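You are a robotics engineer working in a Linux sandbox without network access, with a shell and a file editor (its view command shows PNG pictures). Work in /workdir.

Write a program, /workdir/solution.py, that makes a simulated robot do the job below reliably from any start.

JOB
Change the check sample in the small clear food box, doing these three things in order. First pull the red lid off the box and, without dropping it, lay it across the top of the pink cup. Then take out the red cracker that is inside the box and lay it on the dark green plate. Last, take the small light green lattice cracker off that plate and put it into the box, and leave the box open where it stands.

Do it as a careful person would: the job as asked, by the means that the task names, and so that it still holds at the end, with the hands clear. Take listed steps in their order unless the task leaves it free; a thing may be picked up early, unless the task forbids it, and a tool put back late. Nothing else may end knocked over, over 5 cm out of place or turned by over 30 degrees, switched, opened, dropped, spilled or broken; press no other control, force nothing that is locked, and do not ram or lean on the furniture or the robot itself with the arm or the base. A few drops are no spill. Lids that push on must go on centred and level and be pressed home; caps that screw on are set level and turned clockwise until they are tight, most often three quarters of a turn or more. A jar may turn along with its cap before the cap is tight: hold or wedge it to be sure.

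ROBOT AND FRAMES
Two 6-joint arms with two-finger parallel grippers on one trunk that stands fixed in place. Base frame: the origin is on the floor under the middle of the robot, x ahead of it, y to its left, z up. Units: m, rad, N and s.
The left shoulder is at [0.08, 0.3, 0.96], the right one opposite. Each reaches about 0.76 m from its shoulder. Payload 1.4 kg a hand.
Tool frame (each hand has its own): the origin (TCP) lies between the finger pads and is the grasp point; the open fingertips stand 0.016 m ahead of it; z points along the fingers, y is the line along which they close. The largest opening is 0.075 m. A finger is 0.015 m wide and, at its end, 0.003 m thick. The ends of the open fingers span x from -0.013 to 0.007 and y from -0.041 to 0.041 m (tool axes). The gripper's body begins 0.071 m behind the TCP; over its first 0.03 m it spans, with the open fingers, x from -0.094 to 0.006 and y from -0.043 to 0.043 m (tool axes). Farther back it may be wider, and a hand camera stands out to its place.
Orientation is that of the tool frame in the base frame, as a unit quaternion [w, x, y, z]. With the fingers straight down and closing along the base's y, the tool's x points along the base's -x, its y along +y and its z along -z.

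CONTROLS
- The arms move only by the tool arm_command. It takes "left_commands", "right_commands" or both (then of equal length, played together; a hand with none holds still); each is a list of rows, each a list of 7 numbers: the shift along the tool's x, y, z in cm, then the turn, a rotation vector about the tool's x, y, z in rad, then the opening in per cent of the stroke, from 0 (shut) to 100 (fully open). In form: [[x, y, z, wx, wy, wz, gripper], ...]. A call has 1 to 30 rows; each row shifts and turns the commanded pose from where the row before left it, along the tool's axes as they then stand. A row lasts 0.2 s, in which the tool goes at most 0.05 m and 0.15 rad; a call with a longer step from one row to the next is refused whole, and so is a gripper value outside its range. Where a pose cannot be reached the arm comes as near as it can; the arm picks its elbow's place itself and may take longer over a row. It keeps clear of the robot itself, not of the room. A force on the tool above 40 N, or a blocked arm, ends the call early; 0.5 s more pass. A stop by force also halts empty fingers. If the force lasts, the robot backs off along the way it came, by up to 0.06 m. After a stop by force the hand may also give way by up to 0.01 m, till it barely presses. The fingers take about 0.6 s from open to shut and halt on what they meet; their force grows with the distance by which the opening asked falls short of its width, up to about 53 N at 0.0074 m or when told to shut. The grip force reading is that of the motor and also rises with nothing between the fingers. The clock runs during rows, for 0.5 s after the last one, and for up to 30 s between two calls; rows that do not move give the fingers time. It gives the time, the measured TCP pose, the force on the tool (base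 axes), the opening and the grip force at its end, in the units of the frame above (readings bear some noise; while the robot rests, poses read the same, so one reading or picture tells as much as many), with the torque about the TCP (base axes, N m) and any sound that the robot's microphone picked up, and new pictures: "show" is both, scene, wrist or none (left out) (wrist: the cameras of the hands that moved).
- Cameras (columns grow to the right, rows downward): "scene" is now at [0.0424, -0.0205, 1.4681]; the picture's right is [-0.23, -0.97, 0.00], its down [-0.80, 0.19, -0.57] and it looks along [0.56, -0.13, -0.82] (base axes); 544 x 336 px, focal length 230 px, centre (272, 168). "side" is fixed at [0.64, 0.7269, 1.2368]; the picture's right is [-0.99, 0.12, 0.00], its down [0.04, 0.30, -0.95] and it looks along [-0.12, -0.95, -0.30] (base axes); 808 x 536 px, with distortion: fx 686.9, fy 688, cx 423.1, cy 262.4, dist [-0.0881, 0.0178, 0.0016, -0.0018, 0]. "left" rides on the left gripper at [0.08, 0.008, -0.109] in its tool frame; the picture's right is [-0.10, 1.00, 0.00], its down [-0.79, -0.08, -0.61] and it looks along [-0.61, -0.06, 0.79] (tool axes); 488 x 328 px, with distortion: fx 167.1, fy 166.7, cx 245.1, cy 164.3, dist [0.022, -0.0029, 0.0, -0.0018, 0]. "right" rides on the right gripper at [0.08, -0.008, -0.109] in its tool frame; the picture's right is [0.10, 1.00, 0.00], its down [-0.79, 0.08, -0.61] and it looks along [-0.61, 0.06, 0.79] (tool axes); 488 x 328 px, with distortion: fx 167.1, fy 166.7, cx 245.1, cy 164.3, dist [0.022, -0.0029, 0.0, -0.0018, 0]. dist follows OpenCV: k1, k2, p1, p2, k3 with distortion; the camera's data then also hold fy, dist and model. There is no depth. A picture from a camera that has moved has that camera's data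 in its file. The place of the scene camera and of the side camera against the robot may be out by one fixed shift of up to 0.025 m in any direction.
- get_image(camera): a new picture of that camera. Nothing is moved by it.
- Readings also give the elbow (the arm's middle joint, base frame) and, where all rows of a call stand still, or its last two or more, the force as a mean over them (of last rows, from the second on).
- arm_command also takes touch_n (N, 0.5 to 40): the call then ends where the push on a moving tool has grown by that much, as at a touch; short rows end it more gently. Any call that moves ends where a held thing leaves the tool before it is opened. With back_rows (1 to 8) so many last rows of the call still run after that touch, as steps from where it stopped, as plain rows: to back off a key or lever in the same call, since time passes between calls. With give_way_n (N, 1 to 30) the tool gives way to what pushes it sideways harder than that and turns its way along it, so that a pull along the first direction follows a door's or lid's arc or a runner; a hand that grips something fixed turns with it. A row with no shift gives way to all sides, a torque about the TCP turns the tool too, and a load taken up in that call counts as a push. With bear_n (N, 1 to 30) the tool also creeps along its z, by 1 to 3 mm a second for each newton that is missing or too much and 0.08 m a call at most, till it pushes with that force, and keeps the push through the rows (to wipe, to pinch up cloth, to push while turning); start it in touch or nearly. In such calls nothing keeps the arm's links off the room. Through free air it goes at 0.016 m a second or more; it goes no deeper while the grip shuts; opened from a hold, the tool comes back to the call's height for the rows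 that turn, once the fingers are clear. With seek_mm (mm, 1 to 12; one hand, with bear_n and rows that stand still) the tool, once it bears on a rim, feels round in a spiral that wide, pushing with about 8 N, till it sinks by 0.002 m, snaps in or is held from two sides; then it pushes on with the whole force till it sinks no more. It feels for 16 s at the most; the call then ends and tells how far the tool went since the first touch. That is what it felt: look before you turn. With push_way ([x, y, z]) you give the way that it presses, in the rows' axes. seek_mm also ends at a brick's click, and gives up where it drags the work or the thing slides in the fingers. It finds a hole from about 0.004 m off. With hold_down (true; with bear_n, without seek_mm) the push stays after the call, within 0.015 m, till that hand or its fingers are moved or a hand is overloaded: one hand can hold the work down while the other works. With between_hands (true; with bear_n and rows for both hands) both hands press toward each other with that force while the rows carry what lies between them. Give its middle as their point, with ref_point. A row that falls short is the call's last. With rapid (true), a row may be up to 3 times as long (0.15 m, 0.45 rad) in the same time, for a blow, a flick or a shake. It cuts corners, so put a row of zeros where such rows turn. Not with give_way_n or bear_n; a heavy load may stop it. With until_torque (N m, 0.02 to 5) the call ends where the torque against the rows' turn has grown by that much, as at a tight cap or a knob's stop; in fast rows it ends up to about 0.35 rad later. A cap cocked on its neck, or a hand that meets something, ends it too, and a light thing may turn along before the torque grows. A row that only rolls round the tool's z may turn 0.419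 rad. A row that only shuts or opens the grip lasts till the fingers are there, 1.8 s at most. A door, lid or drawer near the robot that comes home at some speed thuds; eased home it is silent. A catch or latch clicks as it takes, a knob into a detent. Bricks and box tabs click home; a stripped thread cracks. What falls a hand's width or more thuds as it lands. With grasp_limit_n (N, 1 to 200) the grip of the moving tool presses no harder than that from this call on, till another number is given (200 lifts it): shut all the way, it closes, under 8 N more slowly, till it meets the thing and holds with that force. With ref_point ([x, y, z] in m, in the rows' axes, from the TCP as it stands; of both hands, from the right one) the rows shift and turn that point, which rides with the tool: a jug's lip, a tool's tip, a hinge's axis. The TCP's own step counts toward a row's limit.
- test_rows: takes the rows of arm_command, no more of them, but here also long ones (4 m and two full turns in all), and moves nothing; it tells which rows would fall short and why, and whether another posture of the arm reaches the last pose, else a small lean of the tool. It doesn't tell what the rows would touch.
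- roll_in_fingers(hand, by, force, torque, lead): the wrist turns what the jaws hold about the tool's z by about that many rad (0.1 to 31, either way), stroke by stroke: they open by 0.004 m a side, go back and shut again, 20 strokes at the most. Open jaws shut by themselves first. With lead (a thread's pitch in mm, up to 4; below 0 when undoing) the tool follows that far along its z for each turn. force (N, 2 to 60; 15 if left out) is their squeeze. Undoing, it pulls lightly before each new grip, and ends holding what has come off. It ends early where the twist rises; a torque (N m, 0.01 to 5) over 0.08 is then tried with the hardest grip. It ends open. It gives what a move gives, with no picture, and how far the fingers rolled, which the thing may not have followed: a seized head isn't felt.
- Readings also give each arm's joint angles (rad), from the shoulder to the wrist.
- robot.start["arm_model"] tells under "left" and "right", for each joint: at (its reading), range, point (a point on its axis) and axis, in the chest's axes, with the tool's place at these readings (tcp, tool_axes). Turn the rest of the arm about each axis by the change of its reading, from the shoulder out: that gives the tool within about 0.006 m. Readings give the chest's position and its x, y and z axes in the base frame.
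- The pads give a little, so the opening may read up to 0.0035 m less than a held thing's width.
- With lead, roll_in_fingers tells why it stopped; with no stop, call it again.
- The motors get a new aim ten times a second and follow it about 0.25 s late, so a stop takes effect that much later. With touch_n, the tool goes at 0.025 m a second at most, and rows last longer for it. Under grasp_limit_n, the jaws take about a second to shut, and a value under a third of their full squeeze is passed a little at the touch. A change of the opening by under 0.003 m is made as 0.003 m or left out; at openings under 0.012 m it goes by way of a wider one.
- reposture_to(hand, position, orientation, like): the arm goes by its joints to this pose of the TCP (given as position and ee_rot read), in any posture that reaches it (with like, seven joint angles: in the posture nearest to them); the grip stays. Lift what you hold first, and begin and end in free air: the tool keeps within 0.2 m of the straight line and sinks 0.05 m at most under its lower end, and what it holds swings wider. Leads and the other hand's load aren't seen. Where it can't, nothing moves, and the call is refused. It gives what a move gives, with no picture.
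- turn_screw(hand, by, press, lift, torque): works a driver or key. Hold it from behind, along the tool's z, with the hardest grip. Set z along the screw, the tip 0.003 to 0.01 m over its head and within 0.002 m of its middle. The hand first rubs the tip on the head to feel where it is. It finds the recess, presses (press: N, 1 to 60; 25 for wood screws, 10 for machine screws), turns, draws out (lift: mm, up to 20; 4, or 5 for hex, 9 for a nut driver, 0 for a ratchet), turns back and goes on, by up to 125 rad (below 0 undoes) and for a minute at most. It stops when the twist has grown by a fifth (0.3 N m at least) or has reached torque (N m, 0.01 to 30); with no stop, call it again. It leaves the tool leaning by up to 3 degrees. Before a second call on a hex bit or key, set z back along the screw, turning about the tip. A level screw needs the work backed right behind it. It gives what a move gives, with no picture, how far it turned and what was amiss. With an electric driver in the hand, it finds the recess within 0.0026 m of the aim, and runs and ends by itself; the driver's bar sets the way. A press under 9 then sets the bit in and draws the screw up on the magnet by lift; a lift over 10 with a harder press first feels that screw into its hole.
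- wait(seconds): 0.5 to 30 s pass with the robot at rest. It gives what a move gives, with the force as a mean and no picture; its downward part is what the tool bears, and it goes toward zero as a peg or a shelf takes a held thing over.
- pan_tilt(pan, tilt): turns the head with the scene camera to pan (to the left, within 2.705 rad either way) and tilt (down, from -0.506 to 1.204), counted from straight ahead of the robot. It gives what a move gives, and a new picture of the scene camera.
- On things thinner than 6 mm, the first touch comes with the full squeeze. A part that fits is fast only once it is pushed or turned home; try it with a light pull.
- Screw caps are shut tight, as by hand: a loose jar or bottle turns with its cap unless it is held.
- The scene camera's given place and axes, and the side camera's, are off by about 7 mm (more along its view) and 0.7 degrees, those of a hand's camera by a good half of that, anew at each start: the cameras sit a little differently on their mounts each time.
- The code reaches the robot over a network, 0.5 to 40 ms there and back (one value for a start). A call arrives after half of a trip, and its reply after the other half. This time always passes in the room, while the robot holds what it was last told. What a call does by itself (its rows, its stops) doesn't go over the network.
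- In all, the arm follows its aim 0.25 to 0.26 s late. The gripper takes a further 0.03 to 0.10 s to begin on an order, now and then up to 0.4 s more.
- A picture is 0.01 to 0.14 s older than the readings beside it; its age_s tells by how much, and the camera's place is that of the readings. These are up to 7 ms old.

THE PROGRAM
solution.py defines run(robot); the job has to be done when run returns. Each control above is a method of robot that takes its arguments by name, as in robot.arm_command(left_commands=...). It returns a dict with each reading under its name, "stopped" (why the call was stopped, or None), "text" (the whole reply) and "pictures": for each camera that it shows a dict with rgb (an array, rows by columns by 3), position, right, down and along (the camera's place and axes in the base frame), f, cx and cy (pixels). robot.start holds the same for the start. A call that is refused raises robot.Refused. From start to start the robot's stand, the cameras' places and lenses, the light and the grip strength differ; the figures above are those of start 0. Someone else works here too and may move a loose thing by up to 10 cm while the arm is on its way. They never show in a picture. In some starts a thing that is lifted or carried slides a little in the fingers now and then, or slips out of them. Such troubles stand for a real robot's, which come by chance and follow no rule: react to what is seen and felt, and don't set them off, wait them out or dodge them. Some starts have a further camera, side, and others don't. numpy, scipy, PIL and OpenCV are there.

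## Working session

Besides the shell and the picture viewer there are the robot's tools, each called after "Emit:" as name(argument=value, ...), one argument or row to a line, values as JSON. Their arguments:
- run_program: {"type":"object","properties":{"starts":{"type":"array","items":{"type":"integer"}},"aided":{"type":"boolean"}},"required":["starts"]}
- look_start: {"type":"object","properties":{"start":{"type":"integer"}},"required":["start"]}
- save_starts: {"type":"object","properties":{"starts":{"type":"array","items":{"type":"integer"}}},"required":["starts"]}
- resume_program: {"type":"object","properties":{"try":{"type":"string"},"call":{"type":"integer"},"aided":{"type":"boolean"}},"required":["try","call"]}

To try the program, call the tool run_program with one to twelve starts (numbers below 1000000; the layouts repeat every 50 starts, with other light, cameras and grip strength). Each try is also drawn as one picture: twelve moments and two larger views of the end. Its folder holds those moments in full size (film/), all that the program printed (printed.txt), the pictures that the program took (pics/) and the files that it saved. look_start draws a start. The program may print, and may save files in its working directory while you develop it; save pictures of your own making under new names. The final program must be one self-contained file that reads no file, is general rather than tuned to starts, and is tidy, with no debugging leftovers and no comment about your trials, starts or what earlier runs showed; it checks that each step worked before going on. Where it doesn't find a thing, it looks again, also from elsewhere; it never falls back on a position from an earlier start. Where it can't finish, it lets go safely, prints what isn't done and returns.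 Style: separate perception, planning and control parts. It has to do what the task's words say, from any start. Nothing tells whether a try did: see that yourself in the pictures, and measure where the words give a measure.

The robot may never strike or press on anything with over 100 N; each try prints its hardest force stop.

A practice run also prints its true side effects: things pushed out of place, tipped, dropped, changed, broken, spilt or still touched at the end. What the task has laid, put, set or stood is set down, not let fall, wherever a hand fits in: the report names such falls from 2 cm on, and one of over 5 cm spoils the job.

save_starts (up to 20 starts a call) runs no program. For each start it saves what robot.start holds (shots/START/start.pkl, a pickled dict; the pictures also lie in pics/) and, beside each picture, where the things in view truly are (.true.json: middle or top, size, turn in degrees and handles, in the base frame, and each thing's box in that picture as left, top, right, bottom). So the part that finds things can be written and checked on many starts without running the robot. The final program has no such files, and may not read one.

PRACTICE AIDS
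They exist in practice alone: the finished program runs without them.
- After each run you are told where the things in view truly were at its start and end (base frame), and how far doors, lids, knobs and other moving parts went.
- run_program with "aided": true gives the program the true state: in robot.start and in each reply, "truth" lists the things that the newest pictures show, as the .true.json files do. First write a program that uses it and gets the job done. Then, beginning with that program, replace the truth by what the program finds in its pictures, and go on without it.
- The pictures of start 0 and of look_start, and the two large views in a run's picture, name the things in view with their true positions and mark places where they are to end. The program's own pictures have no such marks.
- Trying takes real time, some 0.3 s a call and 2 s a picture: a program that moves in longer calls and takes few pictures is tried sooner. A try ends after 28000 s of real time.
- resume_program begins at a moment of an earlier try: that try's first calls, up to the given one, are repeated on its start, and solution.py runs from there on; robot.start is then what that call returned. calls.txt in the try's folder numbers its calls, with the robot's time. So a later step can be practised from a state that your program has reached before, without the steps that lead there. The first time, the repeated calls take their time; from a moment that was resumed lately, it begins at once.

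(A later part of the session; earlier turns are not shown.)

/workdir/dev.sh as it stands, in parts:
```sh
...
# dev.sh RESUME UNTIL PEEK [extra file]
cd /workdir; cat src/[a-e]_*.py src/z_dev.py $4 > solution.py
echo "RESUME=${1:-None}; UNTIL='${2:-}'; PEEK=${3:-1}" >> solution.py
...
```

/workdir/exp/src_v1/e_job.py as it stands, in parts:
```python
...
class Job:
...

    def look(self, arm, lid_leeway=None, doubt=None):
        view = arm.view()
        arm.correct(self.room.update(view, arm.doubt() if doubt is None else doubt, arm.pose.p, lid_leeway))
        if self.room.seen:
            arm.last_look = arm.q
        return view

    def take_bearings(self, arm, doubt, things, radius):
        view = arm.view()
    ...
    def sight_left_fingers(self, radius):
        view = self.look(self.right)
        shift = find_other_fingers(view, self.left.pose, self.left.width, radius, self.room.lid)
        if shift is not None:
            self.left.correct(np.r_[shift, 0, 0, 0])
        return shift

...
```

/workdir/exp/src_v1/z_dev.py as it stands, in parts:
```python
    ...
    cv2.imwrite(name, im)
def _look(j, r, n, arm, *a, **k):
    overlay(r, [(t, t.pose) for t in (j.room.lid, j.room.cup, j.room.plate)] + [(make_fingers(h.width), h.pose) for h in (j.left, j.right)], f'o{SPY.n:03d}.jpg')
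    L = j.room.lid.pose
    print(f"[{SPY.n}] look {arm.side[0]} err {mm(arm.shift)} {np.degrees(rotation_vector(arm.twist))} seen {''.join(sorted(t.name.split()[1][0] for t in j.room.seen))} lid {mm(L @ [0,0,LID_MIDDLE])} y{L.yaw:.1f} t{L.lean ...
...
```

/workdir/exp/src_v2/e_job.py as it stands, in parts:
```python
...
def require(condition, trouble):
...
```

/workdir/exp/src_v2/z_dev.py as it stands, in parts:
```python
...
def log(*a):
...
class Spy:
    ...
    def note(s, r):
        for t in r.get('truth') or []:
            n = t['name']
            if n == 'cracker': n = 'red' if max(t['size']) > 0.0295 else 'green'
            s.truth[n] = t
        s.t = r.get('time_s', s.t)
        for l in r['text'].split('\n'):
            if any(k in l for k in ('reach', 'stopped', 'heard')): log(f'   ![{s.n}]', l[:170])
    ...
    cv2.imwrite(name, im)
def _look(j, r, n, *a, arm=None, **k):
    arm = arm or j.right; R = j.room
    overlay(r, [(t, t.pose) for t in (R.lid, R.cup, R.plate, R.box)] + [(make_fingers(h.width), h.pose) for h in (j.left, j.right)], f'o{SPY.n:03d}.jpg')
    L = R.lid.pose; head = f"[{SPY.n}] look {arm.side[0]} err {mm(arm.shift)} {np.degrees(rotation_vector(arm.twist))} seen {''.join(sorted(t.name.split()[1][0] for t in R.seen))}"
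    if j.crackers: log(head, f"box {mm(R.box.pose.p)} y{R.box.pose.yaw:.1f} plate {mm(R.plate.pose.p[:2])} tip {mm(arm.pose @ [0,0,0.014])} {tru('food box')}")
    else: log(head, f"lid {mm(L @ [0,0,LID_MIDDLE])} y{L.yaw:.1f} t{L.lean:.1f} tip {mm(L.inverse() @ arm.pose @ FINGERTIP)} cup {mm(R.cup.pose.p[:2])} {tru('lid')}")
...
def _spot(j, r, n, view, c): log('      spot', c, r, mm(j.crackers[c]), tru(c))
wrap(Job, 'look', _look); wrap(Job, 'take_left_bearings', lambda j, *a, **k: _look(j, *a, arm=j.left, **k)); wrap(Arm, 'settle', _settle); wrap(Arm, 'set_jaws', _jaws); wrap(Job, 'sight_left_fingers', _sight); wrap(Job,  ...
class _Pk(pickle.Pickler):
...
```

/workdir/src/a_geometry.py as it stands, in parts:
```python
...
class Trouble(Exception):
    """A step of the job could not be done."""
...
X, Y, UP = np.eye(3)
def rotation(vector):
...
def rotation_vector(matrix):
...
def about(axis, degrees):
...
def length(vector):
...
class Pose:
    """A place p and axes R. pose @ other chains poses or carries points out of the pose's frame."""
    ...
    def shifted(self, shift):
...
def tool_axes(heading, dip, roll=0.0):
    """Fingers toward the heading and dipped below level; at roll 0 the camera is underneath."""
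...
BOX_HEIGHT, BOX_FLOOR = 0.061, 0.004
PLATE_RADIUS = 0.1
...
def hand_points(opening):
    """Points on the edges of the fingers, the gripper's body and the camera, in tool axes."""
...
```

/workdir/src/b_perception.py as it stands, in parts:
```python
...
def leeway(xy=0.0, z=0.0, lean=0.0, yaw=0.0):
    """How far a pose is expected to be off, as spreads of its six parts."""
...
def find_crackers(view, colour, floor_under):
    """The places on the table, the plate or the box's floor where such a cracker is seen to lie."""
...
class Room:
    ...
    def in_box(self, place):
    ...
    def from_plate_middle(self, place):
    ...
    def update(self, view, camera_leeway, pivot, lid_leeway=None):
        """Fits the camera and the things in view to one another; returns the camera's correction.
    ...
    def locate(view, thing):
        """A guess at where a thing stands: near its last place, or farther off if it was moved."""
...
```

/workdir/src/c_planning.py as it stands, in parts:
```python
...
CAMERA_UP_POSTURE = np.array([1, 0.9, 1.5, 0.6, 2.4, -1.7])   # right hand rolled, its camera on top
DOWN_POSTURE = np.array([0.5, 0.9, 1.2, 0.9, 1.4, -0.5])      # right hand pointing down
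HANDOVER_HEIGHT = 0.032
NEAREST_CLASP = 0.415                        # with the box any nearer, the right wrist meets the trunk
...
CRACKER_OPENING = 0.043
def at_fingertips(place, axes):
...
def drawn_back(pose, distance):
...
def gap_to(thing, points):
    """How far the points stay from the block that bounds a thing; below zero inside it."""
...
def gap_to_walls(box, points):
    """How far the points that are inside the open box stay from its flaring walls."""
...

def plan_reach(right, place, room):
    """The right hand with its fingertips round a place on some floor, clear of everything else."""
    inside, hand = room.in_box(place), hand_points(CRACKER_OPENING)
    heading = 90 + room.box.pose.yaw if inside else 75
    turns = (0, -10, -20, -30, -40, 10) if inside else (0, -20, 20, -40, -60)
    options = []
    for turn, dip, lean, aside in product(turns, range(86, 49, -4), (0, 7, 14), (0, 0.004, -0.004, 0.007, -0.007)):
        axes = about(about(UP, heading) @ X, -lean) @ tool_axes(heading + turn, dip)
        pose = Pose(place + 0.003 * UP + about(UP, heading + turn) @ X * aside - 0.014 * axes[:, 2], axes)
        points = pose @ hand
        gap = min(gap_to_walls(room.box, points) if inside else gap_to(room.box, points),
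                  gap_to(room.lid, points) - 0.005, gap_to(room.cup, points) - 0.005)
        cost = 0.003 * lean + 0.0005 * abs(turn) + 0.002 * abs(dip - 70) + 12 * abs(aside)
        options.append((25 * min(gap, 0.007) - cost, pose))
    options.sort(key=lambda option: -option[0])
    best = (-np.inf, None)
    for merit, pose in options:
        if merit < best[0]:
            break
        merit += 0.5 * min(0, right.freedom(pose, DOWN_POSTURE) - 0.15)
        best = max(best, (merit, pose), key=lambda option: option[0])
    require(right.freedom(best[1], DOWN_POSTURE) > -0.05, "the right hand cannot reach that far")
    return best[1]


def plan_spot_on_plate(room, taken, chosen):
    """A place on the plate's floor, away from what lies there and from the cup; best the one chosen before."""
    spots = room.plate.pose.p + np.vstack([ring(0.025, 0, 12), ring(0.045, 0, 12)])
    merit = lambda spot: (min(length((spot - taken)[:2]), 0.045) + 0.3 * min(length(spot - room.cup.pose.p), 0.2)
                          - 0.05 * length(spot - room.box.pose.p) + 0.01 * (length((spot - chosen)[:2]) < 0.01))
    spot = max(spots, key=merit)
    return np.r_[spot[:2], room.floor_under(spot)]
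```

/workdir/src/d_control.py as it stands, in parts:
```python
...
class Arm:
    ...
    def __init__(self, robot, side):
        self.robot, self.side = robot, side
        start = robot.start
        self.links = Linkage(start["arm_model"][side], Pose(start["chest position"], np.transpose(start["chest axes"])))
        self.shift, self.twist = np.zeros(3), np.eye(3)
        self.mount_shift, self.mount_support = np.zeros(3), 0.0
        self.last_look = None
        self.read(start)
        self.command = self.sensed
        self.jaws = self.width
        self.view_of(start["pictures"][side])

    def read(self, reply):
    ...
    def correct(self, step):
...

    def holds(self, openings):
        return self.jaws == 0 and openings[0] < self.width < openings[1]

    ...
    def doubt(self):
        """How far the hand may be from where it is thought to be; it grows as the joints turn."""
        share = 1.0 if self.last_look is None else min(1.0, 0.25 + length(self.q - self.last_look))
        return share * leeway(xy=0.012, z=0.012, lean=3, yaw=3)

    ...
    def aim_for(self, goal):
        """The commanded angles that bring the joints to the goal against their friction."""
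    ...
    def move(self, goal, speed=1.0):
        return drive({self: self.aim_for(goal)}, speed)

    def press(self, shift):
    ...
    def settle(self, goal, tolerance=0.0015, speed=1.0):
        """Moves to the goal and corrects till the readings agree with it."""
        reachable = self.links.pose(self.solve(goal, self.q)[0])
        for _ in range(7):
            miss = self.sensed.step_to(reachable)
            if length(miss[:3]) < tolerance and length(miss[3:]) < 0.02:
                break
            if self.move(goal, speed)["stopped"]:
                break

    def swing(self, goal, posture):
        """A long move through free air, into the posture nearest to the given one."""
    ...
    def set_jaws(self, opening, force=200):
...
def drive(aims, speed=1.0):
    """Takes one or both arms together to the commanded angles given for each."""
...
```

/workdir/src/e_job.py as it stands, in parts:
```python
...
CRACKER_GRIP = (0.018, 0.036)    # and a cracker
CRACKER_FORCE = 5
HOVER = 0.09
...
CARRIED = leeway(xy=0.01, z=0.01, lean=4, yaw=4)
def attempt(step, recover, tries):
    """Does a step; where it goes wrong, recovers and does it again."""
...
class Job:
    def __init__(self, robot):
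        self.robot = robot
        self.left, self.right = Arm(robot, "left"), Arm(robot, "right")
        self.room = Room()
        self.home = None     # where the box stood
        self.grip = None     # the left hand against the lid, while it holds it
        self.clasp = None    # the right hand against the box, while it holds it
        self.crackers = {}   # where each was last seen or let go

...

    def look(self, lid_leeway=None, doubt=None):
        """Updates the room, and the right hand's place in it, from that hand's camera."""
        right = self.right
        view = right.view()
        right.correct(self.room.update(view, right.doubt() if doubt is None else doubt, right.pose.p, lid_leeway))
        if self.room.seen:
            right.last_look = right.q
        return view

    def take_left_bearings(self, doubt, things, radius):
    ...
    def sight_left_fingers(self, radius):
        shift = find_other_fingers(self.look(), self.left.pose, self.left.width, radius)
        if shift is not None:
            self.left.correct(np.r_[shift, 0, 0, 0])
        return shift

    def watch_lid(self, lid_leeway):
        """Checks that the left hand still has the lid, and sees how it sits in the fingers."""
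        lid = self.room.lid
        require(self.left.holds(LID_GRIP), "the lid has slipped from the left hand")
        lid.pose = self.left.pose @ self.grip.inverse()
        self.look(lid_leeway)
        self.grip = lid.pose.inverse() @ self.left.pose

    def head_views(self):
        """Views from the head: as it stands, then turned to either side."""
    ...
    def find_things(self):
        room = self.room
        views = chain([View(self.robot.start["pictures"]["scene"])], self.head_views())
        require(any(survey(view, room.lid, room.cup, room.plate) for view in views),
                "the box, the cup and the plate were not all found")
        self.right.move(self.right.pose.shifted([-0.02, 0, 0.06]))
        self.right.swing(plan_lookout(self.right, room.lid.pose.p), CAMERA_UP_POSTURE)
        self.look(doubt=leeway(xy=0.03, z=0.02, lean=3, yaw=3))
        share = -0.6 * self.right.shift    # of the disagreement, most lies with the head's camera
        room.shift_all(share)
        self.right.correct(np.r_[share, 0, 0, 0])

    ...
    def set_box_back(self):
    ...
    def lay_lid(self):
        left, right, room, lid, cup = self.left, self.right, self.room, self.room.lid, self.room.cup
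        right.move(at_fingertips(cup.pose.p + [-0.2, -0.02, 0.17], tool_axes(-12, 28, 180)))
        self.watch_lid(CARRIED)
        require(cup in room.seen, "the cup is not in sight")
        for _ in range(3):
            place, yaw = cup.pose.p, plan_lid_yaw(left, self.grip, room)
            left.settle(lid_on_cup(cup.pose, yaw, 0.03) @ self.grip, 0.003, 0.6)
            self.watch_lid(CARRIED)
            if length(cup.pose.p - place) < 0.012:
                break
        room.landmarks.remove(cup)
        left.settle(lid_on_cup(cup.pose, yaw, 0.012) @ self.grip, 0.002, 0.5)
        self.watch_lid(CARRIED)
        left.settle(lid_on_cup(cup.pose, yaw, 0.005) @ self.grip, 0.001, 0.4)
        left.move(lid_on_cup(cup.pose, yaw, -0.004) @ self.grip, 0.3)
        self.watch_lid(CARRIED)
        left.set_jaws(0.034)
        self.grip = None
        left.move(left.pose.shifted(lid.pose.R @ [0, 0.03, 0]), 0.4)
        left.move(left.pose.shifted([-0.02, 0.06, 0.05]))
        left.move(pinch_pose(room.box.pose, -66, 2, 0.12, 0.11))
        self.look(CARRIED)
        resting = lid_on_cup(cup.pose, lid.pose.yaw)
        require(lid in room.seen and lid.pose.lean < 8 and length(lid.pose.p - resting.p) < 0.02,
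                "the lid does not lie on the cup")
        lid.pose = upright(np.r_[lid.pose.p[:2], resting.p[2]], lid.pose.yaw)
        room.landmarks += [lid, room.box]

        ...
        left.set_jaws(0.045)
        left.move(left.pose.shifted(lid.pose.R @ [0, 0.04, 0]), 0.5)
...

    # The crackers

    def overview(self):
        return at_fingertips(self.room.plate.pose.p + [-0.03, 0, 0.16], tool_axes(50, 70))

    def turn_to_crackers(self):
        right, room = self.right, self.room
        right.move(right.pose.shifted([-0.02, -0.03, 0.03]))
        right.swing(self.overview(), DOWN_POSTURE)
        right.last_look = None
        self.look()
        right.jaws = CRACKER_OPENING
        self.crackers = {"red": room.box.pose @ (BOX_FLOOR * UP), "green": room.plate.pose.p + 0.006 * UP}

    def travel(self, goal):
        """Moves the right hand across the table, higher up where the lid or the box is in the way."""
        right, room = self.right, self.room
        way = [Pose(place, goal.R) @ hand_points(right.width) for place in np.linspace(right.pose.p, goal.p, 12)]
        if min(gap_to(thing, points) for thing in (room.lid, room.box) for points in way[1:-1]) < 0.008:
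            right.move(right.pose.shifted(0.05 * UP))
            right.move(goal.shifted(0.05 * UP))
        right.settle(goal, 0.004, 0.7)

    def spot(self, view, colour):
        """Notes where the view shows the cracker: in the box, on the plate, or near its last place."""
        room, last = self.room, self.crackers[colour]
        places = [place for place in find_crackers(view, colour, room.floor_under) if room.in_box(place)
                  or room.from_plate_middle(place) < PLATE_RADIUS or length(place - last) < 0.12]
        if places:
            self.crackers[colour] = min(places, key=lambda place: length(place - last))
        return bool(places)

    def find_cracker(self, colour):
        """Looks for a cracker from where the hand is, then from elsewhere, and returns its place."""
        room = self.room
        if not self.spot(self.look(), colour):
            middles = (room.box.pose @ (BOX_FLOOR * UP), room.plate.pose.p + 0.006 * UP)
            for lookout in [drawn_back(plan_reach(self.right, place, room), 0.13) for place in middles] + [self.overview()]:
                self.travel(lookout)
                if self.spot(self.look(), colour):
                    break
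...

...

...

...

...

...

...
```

```bash
cd /workdir && python3 - <<'EOF'
def sub(f, a, b):
    s = open(f).read(); assert s.count(a) == 1, (f, a, s.count(a)); open(f, 'w').write(s.replace(a, b))
c='src/c_planning.py'; b='src/b_perception.py'; d='src/d_control.py'; e='src/e_job.py'
s=open(c).read()
i=s.index('def plan_reach'); j=s.index('def plan_spot_on_plate')
s=s[:i]+'''def down_posture(arm):
    return np.array([0.5 * arm.inward, 0.9, 1.2, 0.9, np.pi / 2 - 0.17 * arm.inward, -0.5 * arm.inward])


def plan_standby(arm, room):
    return at_fingertips([0.36, -0.32 * arm.inward, room.table + 0.2], tool_axes(20 * arm.inward, 80))


def plan_overview(arm, room):
    """The hand high over the box or the plate, whichever is on its side, looking toward the other."""
    near = min(room.box.pose.p, room.plate.pose.p, key=lambda place: place[1] * arm.inward)
    return at_fingertips(near + [-0.03, -0.02 * arm.inward, 0.16], tool_axes(55 * arm.inward, 70))


def rate_reach(arm, place, room):
    """The best pose of a hand with its fingertips round a place on some floor, and its merit."""
    inside, hand = room.in_box(place), hand_points(CRACKER_OPENING)
    heading = 90 * arm.inward + room.box.pose.yaw if inside else 75 * arm.inward
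    turns = (0, -10, -20, 10) if inside else (0, -20, 20, -40, -60)
    asides = (0, 0.004, -0.004, 0.007, -0.007)
    options = []
    for turn, dip, lean, aside in product(turns, range(86, 49, -4), (0, 7, 14), asides):
        toward = heading + turn * arm.inward
        axes = about(about(UP, heading) @ X, -lean * arm.inward) @ tool_axes(toward, dip)
        pose = Pose(place + 0.003 * UP + about(UP, toward) @ X * aside - 0.014 * axes[:, 2], axes)
        points = pose @ hand
        gap = min(gap_to_walls(room.box, points) if inside else gap_to(room.box, points),
                  gap_to(room.lid, points) - 0.005, gap_to(room.cup, points) - 0.005)
        cost = 0.003 * lean + 0.0005 * abs(turn) + 0.002 * abs(dip - 70) + 12 * abs(aside)
        options.append((pose, 25 * min(gap, 0.007) - cost))
    best = (None, -np.inf)
    for pose, merit in sorted(options, key=lambda option: -option[1]):
        if merit < max(best[1], -0.3):
            break
        freedom = arm.freedom(pose, down_posture(arm))
        if freedom > -0.02:
            best = max(best, (pose, merit + 0.5 * min(0, freedom - 0.2)), key=lambda option: option[1])
    return best


def plan_reach(arm, place, room):
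    pose, _ = rate_reach(arm, place, room)
    require(pose is not None, f"the {arm.side} hand cannot get at the place")
    return pose


'''+s[j:]
s=s.replace("DOWN_POSTURE = np.array([0.5, 0.9, 1.2, 0.9, 1.4, -0.5])      # right hand pointing down\n","")
open(c,'w').write(s)
sub(d, '''        self.robot, self.side = robot, side
''', '''        self.robot, self.side = robot, side
        self.inward = 1 if side == "right" else -1     # the way to the other arm, along y
''')
s=open(e).read()
i=s.index('    # The crackers')
s=s[:i]+'''    # The crackers

    def turn_to_crackers(self):
        room = self.room
        self.right.move(self.right.pose.shifted([-0.02, -0.03, 0.03]))
        for arm in (self.left, self.right):
            arm.jaws = CRACKER_OPENING
            arm.swing(plan_standby(arm, room), down_posture(arm))
            arm.forget()
        self.crackers = {"red": room.box.pose @ (BOX_FLOOR * UP), "green": room.plate.pose.p + 0.006 * UP}

    def choose_hand(self, places):
        """Goes on with the hand that gets at all the places best; the other one stands by."""
        def merit(arm):
            return min(rate_reach(arm, place, self.room)[1] for place in places) + 0.06 * (arm is self.hand)

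        hand = max((self.right, self.left), key=merit)
        if hand is not self.hand:
            self.stand_by()
            self.hand = hand
            hand.move(plan_overview(hand, self.room))
            self.look(hand)

    def stand_by(self):
        if self.hand:
            self.travel(plan_overview(self.hand, self.room))
            self.hand.move(plan_standby(self.hand, self.room))

    def travel(self, goal):
        """Moves the hand across the table, higher up where the lid or the box is in the way."""
        hand, room = self.hand, self.room
        way = [Pose(place, goal.R) @ hand_points(hand.width) for place in np.linspace(hand.pose.p, goal.p, 12)]
        if min(gap_to(thing, points) for thing in (room.lid, room.box) for points in way[1:-1]) < 0.008:
            hand.move(hand.pose.shifted(0.05 * UP))
            hand.move(goal.shifted(0.05 * UP))
        hand.settle(goal, 0.004, 0.7)

    def spot(self, view, colour):
        """Notes where the view shows the cracker: in the box, on the plate, or near its last place."""
        room, last = self.room, self.crackers[colour]
        places = [place for place in find_crackers(view, colour, room.floor_under) if room.in_box(place)
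                  or room.from_plate_middle(place) < PLATE_RADIUS or length(place - last) < 0.12]
        if places:
            self.crackers[colour] = min(places, key=lambda place: length(place - last))
        return bool(places)

    def find_cracker(self, colour):
        """Looks for a cracker from where the hand is, then from elsewhere, and returns its place."""
        hand, room = self.hand, self.room
        if not self.spot(self.look(hand), colour):
            middles = (room.box.pose @ (BOX_FLOOR * UP), room.plate.pose.p + 0.006 * UP)
            poses = [rate_reach(hand, place, room)[0] for place in middles]
            for lookout in [drawn_back(pose, 0.13) for pose in poses if pose] + [plan_overview(hand, room)]:
                self.travel(lookout)
                if self.spot(self.look(hand), colour):
                    break
            else:
                hand.move(plan_standby(hand, room))
                for view in self.head_views():
                    room.update(view, leeway(xy=0.02, z=0.02, lean=1, yaw=1), view.pose.p)
                    if self.spot(view, colour):
                        break
                else:
                    raise Trouble(f"the {colour} cracker is nowhere to be seen")
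        return self.crackers[colour]

    def hover_over(self, place, locate):
        """Brings the hand over a place that is looked at anew till it keeps still; returns the pose down there."""
        hand = self.hand
        for _ in range(5):
            self.travel(drawn_back(plan_reach(hand, place, self.room), HOVER))
            aimed, poised, place = place, hand.q, locate()
            if length(place - aimed) < 0.01 and poised is hand.q:
                return plan_reach(hand, place, self.room)
        raise Trouble("the hand finds no steady aim")

    def pick_cracker(self, colour):
        hand = self.hand
        pose = self.hover_over(self.crackers[colour], lambda: self.find_cracker(colour))
        for back in (0.07, 0.02):
            place = self.crackers[colour]
            hand.settle(drawn_back(pose, back), 0.002, 0.6)
            if self.spot(self.look(hand), colour):
                require(length(self.crackers[colour] - place) < 0.015, f"the {colour} cracker has moved")
                pose = pose.shifted(self.crackers[colour] - place)
        hand.settle(pose, 0.002, 0.4)
        hand.set_jaws(0, CRACKER_FORCE)
        require(hand.holds(CRACKER_GRIP), f"the fingers have missed the {colour} cracker")
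        hand.move(drawn_back(hand.pose, HOVER), 0.5)

    def lay_cracker(self, colour, choose_spot):
        hand = self.hand

        def look_ahead():
            require(hand.holds(CRACKER_GRIP), f"the {colour} cracker has slipped from the fingers")
            view = self.look(hand)
            if colour == "red":
                self.spot(view, "green")
            return choose_spot()

        pose = self.hover_over(choose_spot(), look_ahead)
        spot = choose_spot()
        hand.settle(drawn_back(pose, 0.07), 0.002, 0.6)
        require(length(look_ahead() - spot) < 0.02, "the place for the cracker has moved")
        hand.settle(drawn_back(pose, 0.015), 0.003, 0.5)
        hand.settle(pose, 0.002, 0.3)
        hand.set_jaws(CRACKER_OPENING)
        self.crackers[colour] = spot
        hand.move(drawn_back(hand.pose, HOVER), 0.5)

    def rise(self):
        hand = self.hand
        if not hand.holds(CRACKER_GRIP):
            hand.set_jaws(CRACKER_OPENING)
        height = hand.pose.p[2] - self.room.table
        hand.move(drawn_back(hand.pose, max(0, 0.11 - height)), 0.5)

    def move_cracker(self, colour, choose_spot, arrived):
        def step():
            if not (self.hand and self.hand.holds(CRACKER_GRIP)):
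                self.choose_hand([self.crackers[colour], choose_spot()])
                self.pick_cracker(colour)
            self.lay_cracker(colour, choose_spot)
            require(arrived(self.find_cracker(colour)), f"the {colour} cracker is not in its place")
        attempt(step, self.rise, 6)

    def take_out_red(self):
        room, chosen = self.room, [self.room.box.pose.p]

        def choose_spot():
            chosen[0] = plan_spot_on_plate(room, self.crackers["green"], chosen[0])
            return chosen[0]

        self.move_cracker("red", choose_spot, lambda place: room.from_plate_middle(place) < 0.08)

    def put_in_green(self):
        room = self.room
        self.move_cracker("green", lambda: room.box.pose @ (BOX_FLOOR * UP), room.in_box)

    def finish(self):
        self.stand_by()


def run(robot):
    job = Job(robot)
    job.find_things()
    attempt(job.open_box, job.put_down, 4)
    job.set_box_back()
    job.lay_lid()
    job.turn_to_crackers()
    job.take_out_red()
    job.put_in_green()
    job.finish()
'''
open(e,'w').write(s)
sub(e, '''    def look(self, lid_leeway=None, doubt=None):
        """Updates the room, and the right hand's place in it, from that hand's camera."""
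        right = self.right
        view = right.view()
        right.correct(self.room.update(view, right.doubt() if doubt is None else doubt, right.pose.p, lid_leeway))
        if self.room.seen:
            right.last_look = right.q
        return view
''', '''    def look(self, arm, lid_leeway=None, doubt=None):
        """Updates the room, and a hand's place in it, from that hand's camera."""
        view = arm.view()
        arm.correct(self.room.update(view, arm.doubt() if doubt is None else doubt, arm.pose.p, lid_leeway))
        if self.room.seen:
            arm.last_look = arm.q
        return view
''')
s=open(e).read()
s=s.replace("self.look()","self.look(self.right)").replace("self.look(lid_leeway)","self.look(self.right, lid_leeway)").replace("self.look(doubt=","self.look(self.right, doubt=").replace("self.look(CARRIED)","self.look(self.right, CARRIED)")
s=s.replace("        self.crackers = {}   #", "        self.hand = None     # the arm that is busy with the crackers\n        self.crackers = {}   #")
open(e,'w').write(s)
sub(d, '''    def holds(self''', '''    def forget(self):
        """In another posture the readings are off in another way."""
        self.shift, self.twist, self.last_look = self.shift / 2, rotation(rotation_vector(self.twist) / 2), None

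    def holds(self''')
sub(d, '''        return drive({self: self.aim_for(goal)}, speed)
''', '''        """Returns whether the move ran to its end; it doesn't where something slips from the fingers."""
        stop = drive({self: self.aim_for(goal)}, speed)["stopped"]
        require(not stop or "left the tool" in stop, f"the {self.side} hand has met something")
        return not stop
''')
sub(d, '''            if self.move(goal, speed)["stopped"]:''', '''            if not self.move(goal, speed):''')
sub(d, "leeway(xy=0.012, z=0.012, lean=3, yaw=3)", "leeway(xy=0.012, z=0.012, lean=3, yaw=3)")
z='src/z_dev.py'
sub(z, "def _look(j, r, n, *a, arm=None, **k):\n    arm = arm or j.right; R = j.room", "def _look(j, r, n, arm, *a, **k):\n    R = j.room")
sub(z, "lambda j, *a, **k: _look(j, *a, arm=j.left, **k))", "lambda j, r, n, *a, **k: _look(j, r, n, j.left))")
sub(z, "        for l in r['text']", "        if r.get('stopped'): log('   stopped =', r['stopped'])\n        for l in r['text']")
EOF
grep -rh "left the tool" runs/*/log.txt runs/*/printed.txt | head -3 | cut -c1-250; ./dev.sh None "" 1
```

```text
[6] left  t=34.6 cmd [0.4943 0.0884 0.8622] got [0.4965 0.0911 0.8777] d(mm) [ 2.2  2.7 15.5] rot [-3.8 -2.9 -1.5] F [-0.2  0.  -0.9] w 0.0165 gf 58.0 stop stopped in row 2 (right hand): the held thing left the tool; the commanded pose is now the mea
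stopped in row 2 (right hand): the held thing left the tool; the commanded pose is now the measured one
[20] right  t=26.6 cmd [0.4552 0.0277 0.8132] got [0.4481 0.0344 0.819 ] d(mm) [-7.1  6.7  5.8] rot [1.  8.8 0.9] F [ 0.4 -0.4  1.4] w 0.0456 gf 0.2 stop stopped in row 3 (right hand): the held thing left the tool; the commanded pose is now the measu
```

Emit:
run_program(
  starts=[0,1,2,3,6,7,8,9],
  aided=true,
)

```text
start 0: the program ran to its end; ended at 232 s after 188 calls; force stops 0; side effects: none; picture: runs/051_start0/film.png
truly, at the start (base frame, m): food box middle [0.5, 0.03, 0.83], turned 0.0 degrees; cracker middle [0.5, 0.03, 0.812], turned -90.0 degrees; side plate middle [0.51, -0.18, 0.81], turned -90.0 degrees; cracker middle [0.51, -0.18, 0.814], turned -90.0 degrees; marker pen middle [0.63, -0.351, 0.808], turned -90.0 degrees; lid middle [0.5, 0.03, 0.859], turned 0.0 degrees; marker cap middle [0.682, -0.351, 0.809], turned -90.0 degrees; top left chest drawer middle [0.554, 0.194, 0.644], slid to 0.0 (shut 0.0, open 0.343); top right chest drawer middle [0.554, -0.194, 0.644], slid to 0.0 (shut 0.0, open 0.343); dial middle [0.71, -0.3, 0.848], turned to 0.0 degrees (shut 0.0, open 355.0); kitchen timer middle [0.71, -0.3, 0.817], turned -90.0 degrees; plastic cup middle [0.66, -0.05, 0.85], turned -90.0 degrees; tumbler middle [0.78, 0.33, 0.846], turned -90.0 degrees; dish cloth middle [0.582, 0.638, 0.801], its own corners [[0.478, 0.747, 0.801], [0.472, 0.54, 0.801], [0.681, 0.533, 0.801], [0.686, 0.74, 0.802]], 100% lying open
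truly, at the end (base frame, m): food box middle [0.499, 0.052, 0.83], turned -5.0 degrees; cracker middle [0.491, -0.144, 0.814], turned -50.0 degrees; side plate middle [0.51, -0.18, 0.81], turned -90.0 degrees; cracker middle [0.505, 0.052, 0.812], turned -85.0 degrees; marker pen middle [0.63, -0.351, 0.808], turned -90.0 degrees; marker cap middle [0.682, -0.351, 0.809], turned -90.0 degrees; dial middle [0.71, -0.3, 0.848], turned to 0.0 degrees (shut 0.0, open 355.0); kitchen timer middle [0.71, -0.3, 0.817], turned -90.0 degrees; lid middle [0.662, -0.05, 0.898], turned -2.0 degrees; plastic cup middle [0.66, -0.05, 0.85], turned -90.0 degrees; top right chest drawer middle [0.554, -0.194, 0.644], slid to 0.0 (shut 0.0, open 0.343); top left chest drawer middle [0.554, 0.194, 0.644], slid to 0.0 (shut 0.0, open 0.343)
truly, parts that move: top left chest drawer slides from 0 (shut) to 343 (open) mm: 0 at the start, 0 to 0 on the way, 0 at the end; top right chest drawer slides from 0 (shut) to 343 (open) mm: 0 at the start, 0 to 0 on the way, 0 at the end; dial turns from 0 (shut) to 355 (open) degrees: 0 at the start, 0 to 0 on the way, 0 at the end; middle left chest drawer slides from 0 (shut) to 343 (open) mm: 0 at the start, 0 to 0 on the way, 0 at the end; middle right chest drawer slides from 0 (shut) to 343 (open) mm: 0 at the start, 0 to 0 on the way, 0 at the end
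Trying again: the right hand cannot get at the place.

start 1: the program ran to its end; ended at 92 s after 86 calls; force stops 0; side effects: food box is still touched; food box/cap is still touched; picture: runs/051_start1/film.png
truly, at the start (base frame, m): food box middle [0.45, 0.13, 0.83], turned 0.0 degrees; cracker middle [0.45, 0.13, 0.812], turned -90.0 degrees; side plate middle [0.46, -0.08, 0.81], turned -90.0 degrees; cracker middle [0.46, -0.08, 0.814], turned -90.0 degrees; lid middle [0.45, 0.13, 0.859], turned 0.0 degrees; marker pen middle [0.58, -0.251, 0.808], turned -90.0 degrees; marker cap middle [0.632, -0.251, 0.809], turned -90.0 degrees; top left chest drawer middle [0.504, 0.294, 0.644], slid to 0.0 (shut 0.0, open 0.343); dial middle [0.66, -0.2, 0.848], turned to 0.0 degrees (shut 0.0, open 355.0); kitchen timer middle [0.66, -0.2, 0.817], turned -90.0 degrees; plastic cup middle [0.61, 0.05, 0.85], turned -90.0 degrees; top right chest drawer middle [0.504, -0.094, 0.644], slid to 0.0 (shut 0.0, open 0.343); tumbler middle [0.73, 0.43, 0.846], turned -90.0 degrees
truly, at the end (base frame, m): food box middle [0.439, 0.123, 0.83], turned -8.0 degrees; cracker middle [0.44, 0.119, 0.812], turned -97.0 degrees; side plate middle [0.46, -0.08, 0.81], turned -90.0 degrees; cracker middle [0.46, -0.08, 0.814], turned -90.0 degrees; lid middle [0.442, 0.138, 0.867], turned -10.0 degrees; plastic cup middle [0.61, 0.05, 0.85], turned -90.0 degrees; top left chest drawer middle [0.504, 0.294, 0.644], slid to 0.0 (shut 0.0, open 0.343); top right chest drawer middle [0.504, -0.094, 0.644], slid to 0.0 (shut 0.0, open 0.343); tumbler middle [0.73, 0.43, 0.846], turned -90.0 degrees; marker pen middle [0.58, -0.251, 0.808], turned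 -90.0 degrees; kitchen timer middle [0.66, -0.2, 0.817], turned -90.0 degrees; dial middle [0.66, -0.2, 0.848], turned to 0.0 degrees (shut 0.0, open 355.0); middle left chest drawer middle [0.504, 0.294, 0.419], slid to 0.0 (shut 0.0, open 0.343)
truly, parts that move: top left chest drawer slides from 0 (shut) to 343 (open) mm: 0 at the start, 0 to 0 on the way, 0 at the end; dial turns from 0 (shut) to 355 (open) degrees: 0 at the start, 0 to 0 on the way, 0 at the end; top right chest drawer slides from 0 (shut) to 343 (open) mm: 0 at the start, 0 to 0 on the way, 0 at the end; middle left chest drawer slides from 0 (shut) to 343 (open) mm: 0 at the start, 0 to 0 on the way, 0 at the end
TROUBLE the box sticks in the right hand

start 2: the program ran to its end; ended at 230 s after 191 calls; force stops 0; side effects: none; picture: runs/051_start2/film.png
truly, at the start (base frame, m): food box middle [0.5, 0.08, 0.83], turned 0.0 degrees; cracker middle [0.5, 0.08, 0.812], turned -90.0 degrees; side plate middle [0.51, -0.13, 0.81], turned -90.0 degrees; cracker middle [0.51, -0.13, 0.814], turned -90.0 degrees; marker pen middle [0.63, -0.301, 0.808], turned -90.0 degrees; lid middle [0.5, 0.08, 0.859], turned 0.0 degrees; marker cap middle [0.682, -0.301, 0.809], turned -90.0 degrees; top left chest drawer middle [0.554, 0.244, 0.644], slid to 0.0 (shut 0.0, open 0.343); dial middle [0.71, -0.25, 0.848], turned to 0.0 degrees (shut 0.0, open 355.0); kitchen timer middle [0.71, -0.25, 0.817], turned -90.0 degrees; top right chest drawer middle [0.554, -0.144, 0.644], slid to 0.0 (shut 0.0, open 0.343); tumbler middle [0.78, 0.38, 0.846], turned -90.0 degrees; plastic cup middle [0.66, 0.0, 0.85], turned -90.0 degrees; dish cloth middle [0.582, 0.688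, 0.801], its own corners [[0.478, 0.797, 0.801], [0.472, 0.59, 0.801], [0.681, 0.583, 0.801], [0.686, 0.79, 0.802]], 100% lying open
truly, at the end (base frame, m): food box middle [0.497, 0.077, 0.83], turned -9.0 degrees; cracker middle [0.489, -0.092, 0.814], turned -52.0 degrees; side plate middle [0.51, -0.13, 0.81], turned -90.0 degrees; cracker middle [0.498, 0.08, 0.812], turned -140.0 degrees; marker pen middle [0.63, -0.301, 0.808], turned -90.0 degrees; marker cap middle [0.682, -0.301, 0.809], turned -90.0 degrees; dial middle [0.71, -0.25, 0.848], turned to 0.0 degrees (shut 0.0, open 355.0); kitchen timer middle [0.71, -0.25, 0.817], turned -90.0 degrees; top left chest drawer middle [0.554, 0.244, 0.644], slid to 0.0 (shut 0.0, open 0.343); lid middle [0.661, -0.001, 0.898], turned -14.0 degrees
truly, parts that move: top left chest drawer slides from 0 (shut) to 343 (open) mm: 0 at the start, 0 to 0 on the way, 0 at the end; dial turns from 0 (shut) to 355 (open) degrees: 0 at the start, 0 to 0 on the way, 0 at the end; top right chest drawer slides from 0 (shut) to 343 (open) mm: 0 at the start, 0 to 0 on the way, 0 at the end; middle left chest drawer slides from 0 (shut) to 343 (open) mm: 0 at the start, 0 to 0 on the way, 0 at the end; middle right chest drawer slides from 0 (shut) to 343 (open) mm: 0 at the start, 0 to 0 on the way, 0 at the end

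start 3: the program ran to its end; ended at 215 s after 180 calls; force stops 0; side effects: none; picture: runs/051_start3/film.png
truly, at the start (base frame, m): food box middle [0.4, 0.08, 0.83], turned 0.0 degrees; cracker middle [0.4, 0.08, 0.812], turned -90.0 degrees; side plate middle [0.41, -0.13, 0.81], turned -90.0 degrees; cracker middle [0.41, -0.13, 0.814], turned -90.0 degrees; marker pen middle [0.53, -0.301, 0.808], turned -90.0 degrees; marker cap middle [0.582, -0.301, 0.809], turned -90.0 degrees; lid middle [0.4, 0.08, 0.859], turned 0.0 degrees; dial middle [0.61, -0.25, 0.848], turned to 0.0 degrees (shut 0.0, open 355.0); kitchen timer middle [0.61, -0.25, 0.817], turned -90.0 degrees; top left chest drawer middle [0.454, 0.244, 0.644], slid to 0.0 (shut 0.0, open 0.343); top right chest drawer middle [0.454, -0.144, 0.644], slid to 0.0 (shut 0.0, open 0.343); tumbler middle [0.68, 0.38, 0.846], turned -90.0 degrees; plastic cup middle [0.56, 0.0, 0.85], turned -90.0 degrees; dish cloth middle [0.482, 0.688, 0.801], its own corners [[0.378, 0.797, 0.801], [0.372, 0.59, 0.801], [0.581, 0.583, 0.801], [0.586, 0.79, 0.802]], 100% lying open
truly, at the end (base frame, m): food box middle [0.424, 0.076, 0.83], turned -4.0 degrees; cracker middle [0.383, -0.099, 0.814], turned -101.0 degrees; side plate middle [0.41, -0.13, 0.81], turned -90.0 degrees; cracker middle [0.423, 0.078, 0.812], turned -76.0 degrees; marker pen middle [0.53, -0.301, 0.808], turned -90.0 degrees; marker cap middle [0.582, -0.301, 0.809], turned -90.0 degrees; dial middle [0.61, -0.25, 0.848], turned to 0.0 degrees (shut 0.0, open 355.0); kitchen timer middle [0.61, -0.25, 0.817], turned -90.0 degrees; tumbler middle [0.68, 0.38, 0.846], turned -90.0 degrees; lid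 middle [0.559, -0.001, 0.898], turned -19.0 degrees; top left chest drawer middle [0.454, 0.244, 0.644], slid to 0.0 (shut 0.0, open 0.343); plastic cup middle [0.56, 0.0, 0.85], turned -90.0 degrees; top right chest drawer middle [0.454, -0.144, 0.644], slid to 0.0 (shut 0.0, open 0.343)
truly, parts that move: dial turns from 0 (shut) to 355 (open) degrees: 0 at the start, 0 to 0 on the way, 0 at the end; top left chest drawer slides from 0 (shut) to 343 (open) mm: 0 at the start, 0 to 0 on the way, 0 at the end; top right chest drawer slides from 0 (shut) to 343 (open) mm: 0 at the start, 0 to 0 on the way, 0 at the end; middle left chest drawer slides from 0 (shut) to 343 (open) mm: 0 at the start, 0 to 0 on the way, 0 at the end; middle right chest drawer slides from 0 (shut) to 343 (open) mm: 0 at the start, 0 to 0 on the way, 0 at the end

start 6: the program ran to its end; ended at 234 s after 196 calls; force stops 0; side effects: none; picture: runs/051_start6/film.png
truly, at the start (base frame, m): food box middle [0.5, 0.03, 0.83], turned 0.0 degrees; cracker middle [0.5, 0.03, 0.812], turned -90.0 degrees; side plate middle [0.51, -0.18, 0.81], turned -90.0 degrees; cracker middle [0.51, -0.18, 0.814], turned -90.0 degrees; marker pen middle [0.63, -0.351, 0.808], turned -90.0 degrees; lid middle [0.5, 0.03, 0.859], turned 0.0 degrees; marker cap middle [0.682, -0.351, 0.809], turned -90.0 degrees; top right chest drawer middle [0.554, -0.194, 0.644], slid to 0.0 (shut 0.0, open 0.343); top left chest drawer middle [0.554, 0.194, 0.644], slid to 0.0 (shut 0.0, open 0.343); dial middle [0.71, -0.3, 0.848], turned to 0.0 degrees (shut 0.0, open 355.0); kitchen timer middle [0.71, -0.3, 0.817], turned -90.0 degrees; plastic cup middle [0.66, -0.05, 0.85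], turned -90.0 degrees; tumbler middle [0.78, 0.33, 0.846], turned -90.0 degrees; dish cloth middle [0.582, 0.638, 0.801], its own corners [[0.478, 0.747, 0.801], [0.472, 0.54, 0.801], [0.681, 0.533, 0.801], [0.686, 0.74, 0.802]], 100% lying open
truly, at the end (base frame, m): food box middle [0.494, 0.029, 0.83], turned -13.0 degrees; cracker middle [0.471, -0.161, 0.814], turned -103.0 degrees; side plate middle [0.51, -0.18, 0.81], turned -90.0 degrees; cracker middle [0.504, 0.033, 0.812], turned -91.0 degrees; marker pen middle [0.63, -0.351, 0.808], turned -90.0 degrees; marker cap middle [0.682, -0.351, 0.809], turned -90.0 degrees; dial middle [0.71, -0.3, 0.848], turned to 0.0 degrees (shut 0.0, open 355.0); kitchen timer middle [0.71, -0.3, 0.817], turned -90.0 degrees; lid middle [0.661, -0.05, 0.898], turned -5.0 degrees; dish cloth middle [0.582, 0.638, 0.801], its own corners [[0.478, 0.747, 0.801], [0.472, 0.54, 0.801], [0.681, 0.533, 0.801], [0.686, 0.74, 0.802]], 100% lying open; plastic cup middle [0.66, -0.05, 0.85], turned -90.0 degrees; top left chest drawer middle [0.554, 0.194, 0.644], slid to 0.0 (shut 0.0, open 0.343); top right chest drawer middle [0.554, -0.194, 0.644], slid to 0.0 (shut 0.0, open 0.343)
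truly, parts that move: top right chest drawer slides from 0 (shut) to 343 (open) mm: 0 at the start, 0 to 0 on the way, 0 at the end; top left chest drawer slides from 0 (shut) to 343 (open) mm: 0 at the start, 0 to 0 on the way, 0 at the end; dial turns from 0 (shut) to 355 (open) degrees: 0 at the start, 0 to 0 on the way, 0 at the end; middle left chest drawer slides from 0 (shut) to 343 (open) mm: 0 at the start, 0 to 0 on the way, 0 at the end; middle right chest drawer slides from 0 (shut) to 343 (open) mm: 0 at the start, 0 to 0 on the way, 0 at the end

start 7: the program ran to its end; ended at 94 s after 90 calls; force stops 0; side effects: food box is still touched; food box/cap is still touched; picture: runs/051_start7/film.png
truly, at the start (base frame, m): food box middle [0.45, 0.13, 0.83], turned 0.0 degrees; cracker middle [0.45, 0.13, 0.812], turned -90.0 degrees; side plate middle [0.46, -0.08, 0.81], turned -90.0 degrees; cracker middle [0.46, -0.08, 0.814], turned -90.0 degrees; lid middle [0.45, 0.13, 0.859], turned 0.0 degrees; marker pen middle [0.58, -0.251, 0.808], turned -90.0 degrees; marker cap middle [0.632, -0.251, 0.809], turned -90.0 degrees; top left chest drawer middle [0.504, 0.294, 0.644], slid to 0.0 (shut 0.0, open 0.343); dial middle [0.66, -0.2, 0.848], turned to 0.0 degrees (shut 0.0, open 355.0); kitchen timer middle [0.66, -0.2, 0.817], turned -90.0 degrees; plastic cup middle [0.61, 0.05, 0.85], turned -90.0 degrees; top right chest drawer middle [0.504, -0.094, 0.644], slid to 0.0 (shut 0.0, open 0.343); tumbler middle [0.73, 0.43, 0.846], turned -90.0 degrees
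truly, at the end (base frame, m): food box middle [0.441, 0.125, 0.83], turned -8.0 degrees; cracker middle [0.442, 0.124, 0.812], turned -98.0 degrees; side plate middle [0.46, -0.08, 0.81], turned -90.0 degrees; cracker middle [0.46, -0.08, 0.814], turned -90.0 degrees; lid middle [0.444, 0.14, 0.869], turned -9.0 degrees; plastic cup middle [0.61, 0.05, 0.85], turned -90.0 degrees; top left chest drawer middle [0.504, 0.294, 0.644], slid to 0.0 (shut 0.0, open 0.343); top right chest drawer middle [0.504, -0.094, 0.644], slid to 0.0 (shut 0.0, open 0.343); tumbler middle [0.73, 0.43, 0.846], turned -90.0 degrees; marker pen middle [0.58, -0.251, 0.808], turned -90.0 degrees; kitchen timer middle [0.66, -0.2, 0.817], turned -90.0 degrees; dial middle [0.66, -0.2, 0.848], turned to 0.0 degrees (shut 0.0, open 355.0); middle left chest drawer middle [0.504, 0.294, 0.419], slid to 0.0 (shut 0.0, open 0.343)
truly, parts that move: top left chest drawer slides from 0 (shut) to 343 (open) mm: 0 at the start, 0 to 0 on the way, 0 at the end; dial turns from 0 (shut) to 355 (open) degrees: 0 at the start, 0 to 0 on the way, 0 at the end; top right chest drawer slides from 0 (shut) to 343 (open) mm: 0 at the start, 0 to 0 on the way, 0 at the end; middle left chest drawer slides from 0 (shut) to 343 (open) mm: 0 at the start, 0 to 0 on the way, 0 at the end
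TROUBLE the box sticks in the right hand

start 8: the program ran to its end; ended at 100 s after 94 calls; force stops 0; side effects: food box is still touched; food box/cap is still touched; picture: runs/051_start8/film.png
truly, at the start (base frame, m): food box middle [0.5, 0.08, 0.83], turned 0.0 degrees; cracker middle [0.5, 0.08, 0.812], turned -90.0 degrees; side plate middle [0.51, -0.13, 0.81], turned -90.0 degrees; cracker middle [0.51, -0.13, 0.814], turned -90.0 degrees; marker pen middle [0.63, -0.301, 0.808], turned -90.0 degrees; lid middle [0.5, 0.08, 0.859], turned 0.0 degrees; top left chest drawer middle [0.554, 0.244, 0.644], slid to 0.0 (shut 0.0, open 0.343); marker cap middle [0.682, -0.301, 0.809], turned -90.0 degrees; dial middle [0.71, -0.25, 0.848], turned to 0.0 degrees (shut 0.0, open 355.0); kitchen timer middle [0.71, -0.25, 0.817], turned -90.0 degrees; top right chest drawer middle [0.554, -0.144, 0.644], slid to 0.0 (shut 0.0, open 0.343); tumbler middle [0.78, 0.38, 0.846], turned -90.0 degrees; plastic cup middle [0.66, 0.0, 0.85], turned -90.0 degrees; dish cloth middle [0.582, 0.688, 0.801], its own corners [[0.478, 0.797, 0.801], [0.472, 0.59, 0.801], [0.681, 0.583, 0.801], [0.686, 0.79, 0.802]], 100% lying open
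truly, at the end (base frame, m): food box middle [0.488, 0.071, 0.832], turned -17.0 degrees; cracker middle [0.489, 0.07, 0.814], turned -107.0 degrees; side plate middle [0.51, -0.13, 0.81], turned -90.0 degrees; cracker middle [0.51, -0.13, 0.814], turned -90.0 degrees; lid middle [0.502, 0.089, 0.875], turned -16.0 degrees; plastic cup middle [0.66, 0.0, 0.85], turned -90.0 degrees; top left chest drawer middle [0.554, 0.244, 0.644], slid to 0.0 (shut 0.0, open 0.343); top right chest drawer middle [0.554, -0.144, 0.644], slid to 0.0 (shut 0.0, open 0.343); tumbler middle [0.78, 0.38, 0.846], turned -90.0 degrees; marker pen middle [0.63, -0.301, 0.808], turned -90.0 degrees; kitchen timer middle [0.71, -0.25, 0.817], turned -90.0 degrees; dial middle [0.71, -0.25, 0.848], turned to 0.0 degrees (shut 0.0, open 355.0); middle left chest drawer middle [0.554, 0.244, 0.419], slid to 0.0 (shut 0.0, open 0.343)
truly, parts that move: top left chest drawer slides from 0 (shut) to 343 (open) mm: 0 at the start, 0 to 0 on the way, 0 at the end; dial turns from 0 (shut) to 355 (open) degrees: 0 at the start, 0 to 0 on the way, 0 at the end; top right chest drawer slides from 0 (shut) to 343 (open) mm: 0 at the start, 0 to 0 on the way, 0 at the end; middle left chest drawer slides from 0 (shut) to 343 (open) mm: 0 at the start, 0 to 0 on the way, 0 at the end
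TROUBLE the box sticks in the right hand

start 9: the program ran to its end; ended at 198 s after 167 calls; force stops 0; side effects: none; picture: runs/051_start9/film.png
truly, at the start (base frame, m): food box middle [0.4, 0.08, 0.83], turned 0.0 degrees; cracker middle [0.4, 0.08, 0.812], turned -90.0 degrees; side plate middle [0.41, -0.13, 0.81], turned -90.0 degrees; cracker middle [0.41, -0.13, 0.814], turned -90.0 degrees; marker pen middle [0.53, -0.301, 0.808], turned -90.0 degrees; marker cap middle [0.582, -0.301, 0.809], turned -90.0 degrees; lid middle [0.4, 0.08, 0.859], turned 0.0 degrees; dial middle [0.61, -0.25, 0.848], turned to 0.0 degrees (shut 0.0, open 355.0); kitchen timer middle [0.61, -0.25, 0.817], turned -90.0 degrees; top left chest drawer middle [0.454, 0.244, 0.644], slid to 0.0 (shut 0.0, open 0.343); top right chest drawer middle [0.454, -0.144, 0.644], slid to 0.0 (shut 0.0, open 0.343); tumbler middle [0.68, 0.38, 0.846], turned -90.0 degrees; plastic cup middle [0.56, 0.0, 0.85], turned -90.0 degrees; dish cloth middle [0.482, 0.688, 0.801], its own corners [[0.378, 0.797, 0.801], [0.372, 0.59, 0.801], [0.581, 0.583, 0.801], [0.586, 0.79, 0.802]], 100% lying open
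truly, at the end (base frame, m): food box middle [0.398, 0.076, 0.83], turned -7.0 degrees; cracker middle [0.37, -0.102, 0.814], turned -104.0 degrees; side plate middle [0.41, -0.13, 0.81], turned -90.0 degrees; cracker middle [0.399, 0.079, 0.812], turned -82.0 degrees; marker pen middle [0.53, -0.301, 0.808], turned -90.0 degrees; marker cap middle [0.582, -0.301, 0.809], turned -90.0 degrees; dial middle [0.61, -0.25, 0.848], turned to 0.0 degrees (shut 0.0, open 355.0); kitchen timer middle [0.61, -0.25, 0.817], turned -90.0 degrees; tumbler middle [0.68, 0.38, 0.846], turned -90.0 degrees; lid middle [0.558, -0.002, 0.898], turned -9.0 degrees; top left chest drawer middle [0.454, 0.244, 0.644], slid to 0.0 (shut 0.0, open 0.343); plastic cup middle [0.56, 0.0, 0.85], turned -90.0 degrees; top right chest drawer middle [0.454, -0.144, 0.644], slid to 0.0 (shut 0.0, open 0.343); dish cloth middle [0.482, 0.688, 0.801], its own corners [[0.378, 0.797, 0.801], [0.372, 0.59, 0.801], [0.581, 0.583, 0.801], [0.586, 0.79, 0.802]], 100% lying open
truly, parts that move: dial turns from 0 (shut) to 355 (open) degrees: 0 at the start, 0 to 0 on the way, 0 at the end; top left chest drawer slides from 0 (shut) to 343 (open) mm: 0 at the start, 0 to 0 on the way, 0 at the end; top right chest drawer slides from 0 (shut) to 343 (open) mm: 0 at the start, 0 to 0 on the way, 0 at the end; middle left chest drawer slides from 0 (shut) to 343 (open) mm: 0 at the start, 0 to 0 on the way, 0 at the end; middle right chest drawer slides from 0 (shut) to 343 (open) mm: 0 at the start, 0 to 0 on the way, 0 at the end
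```

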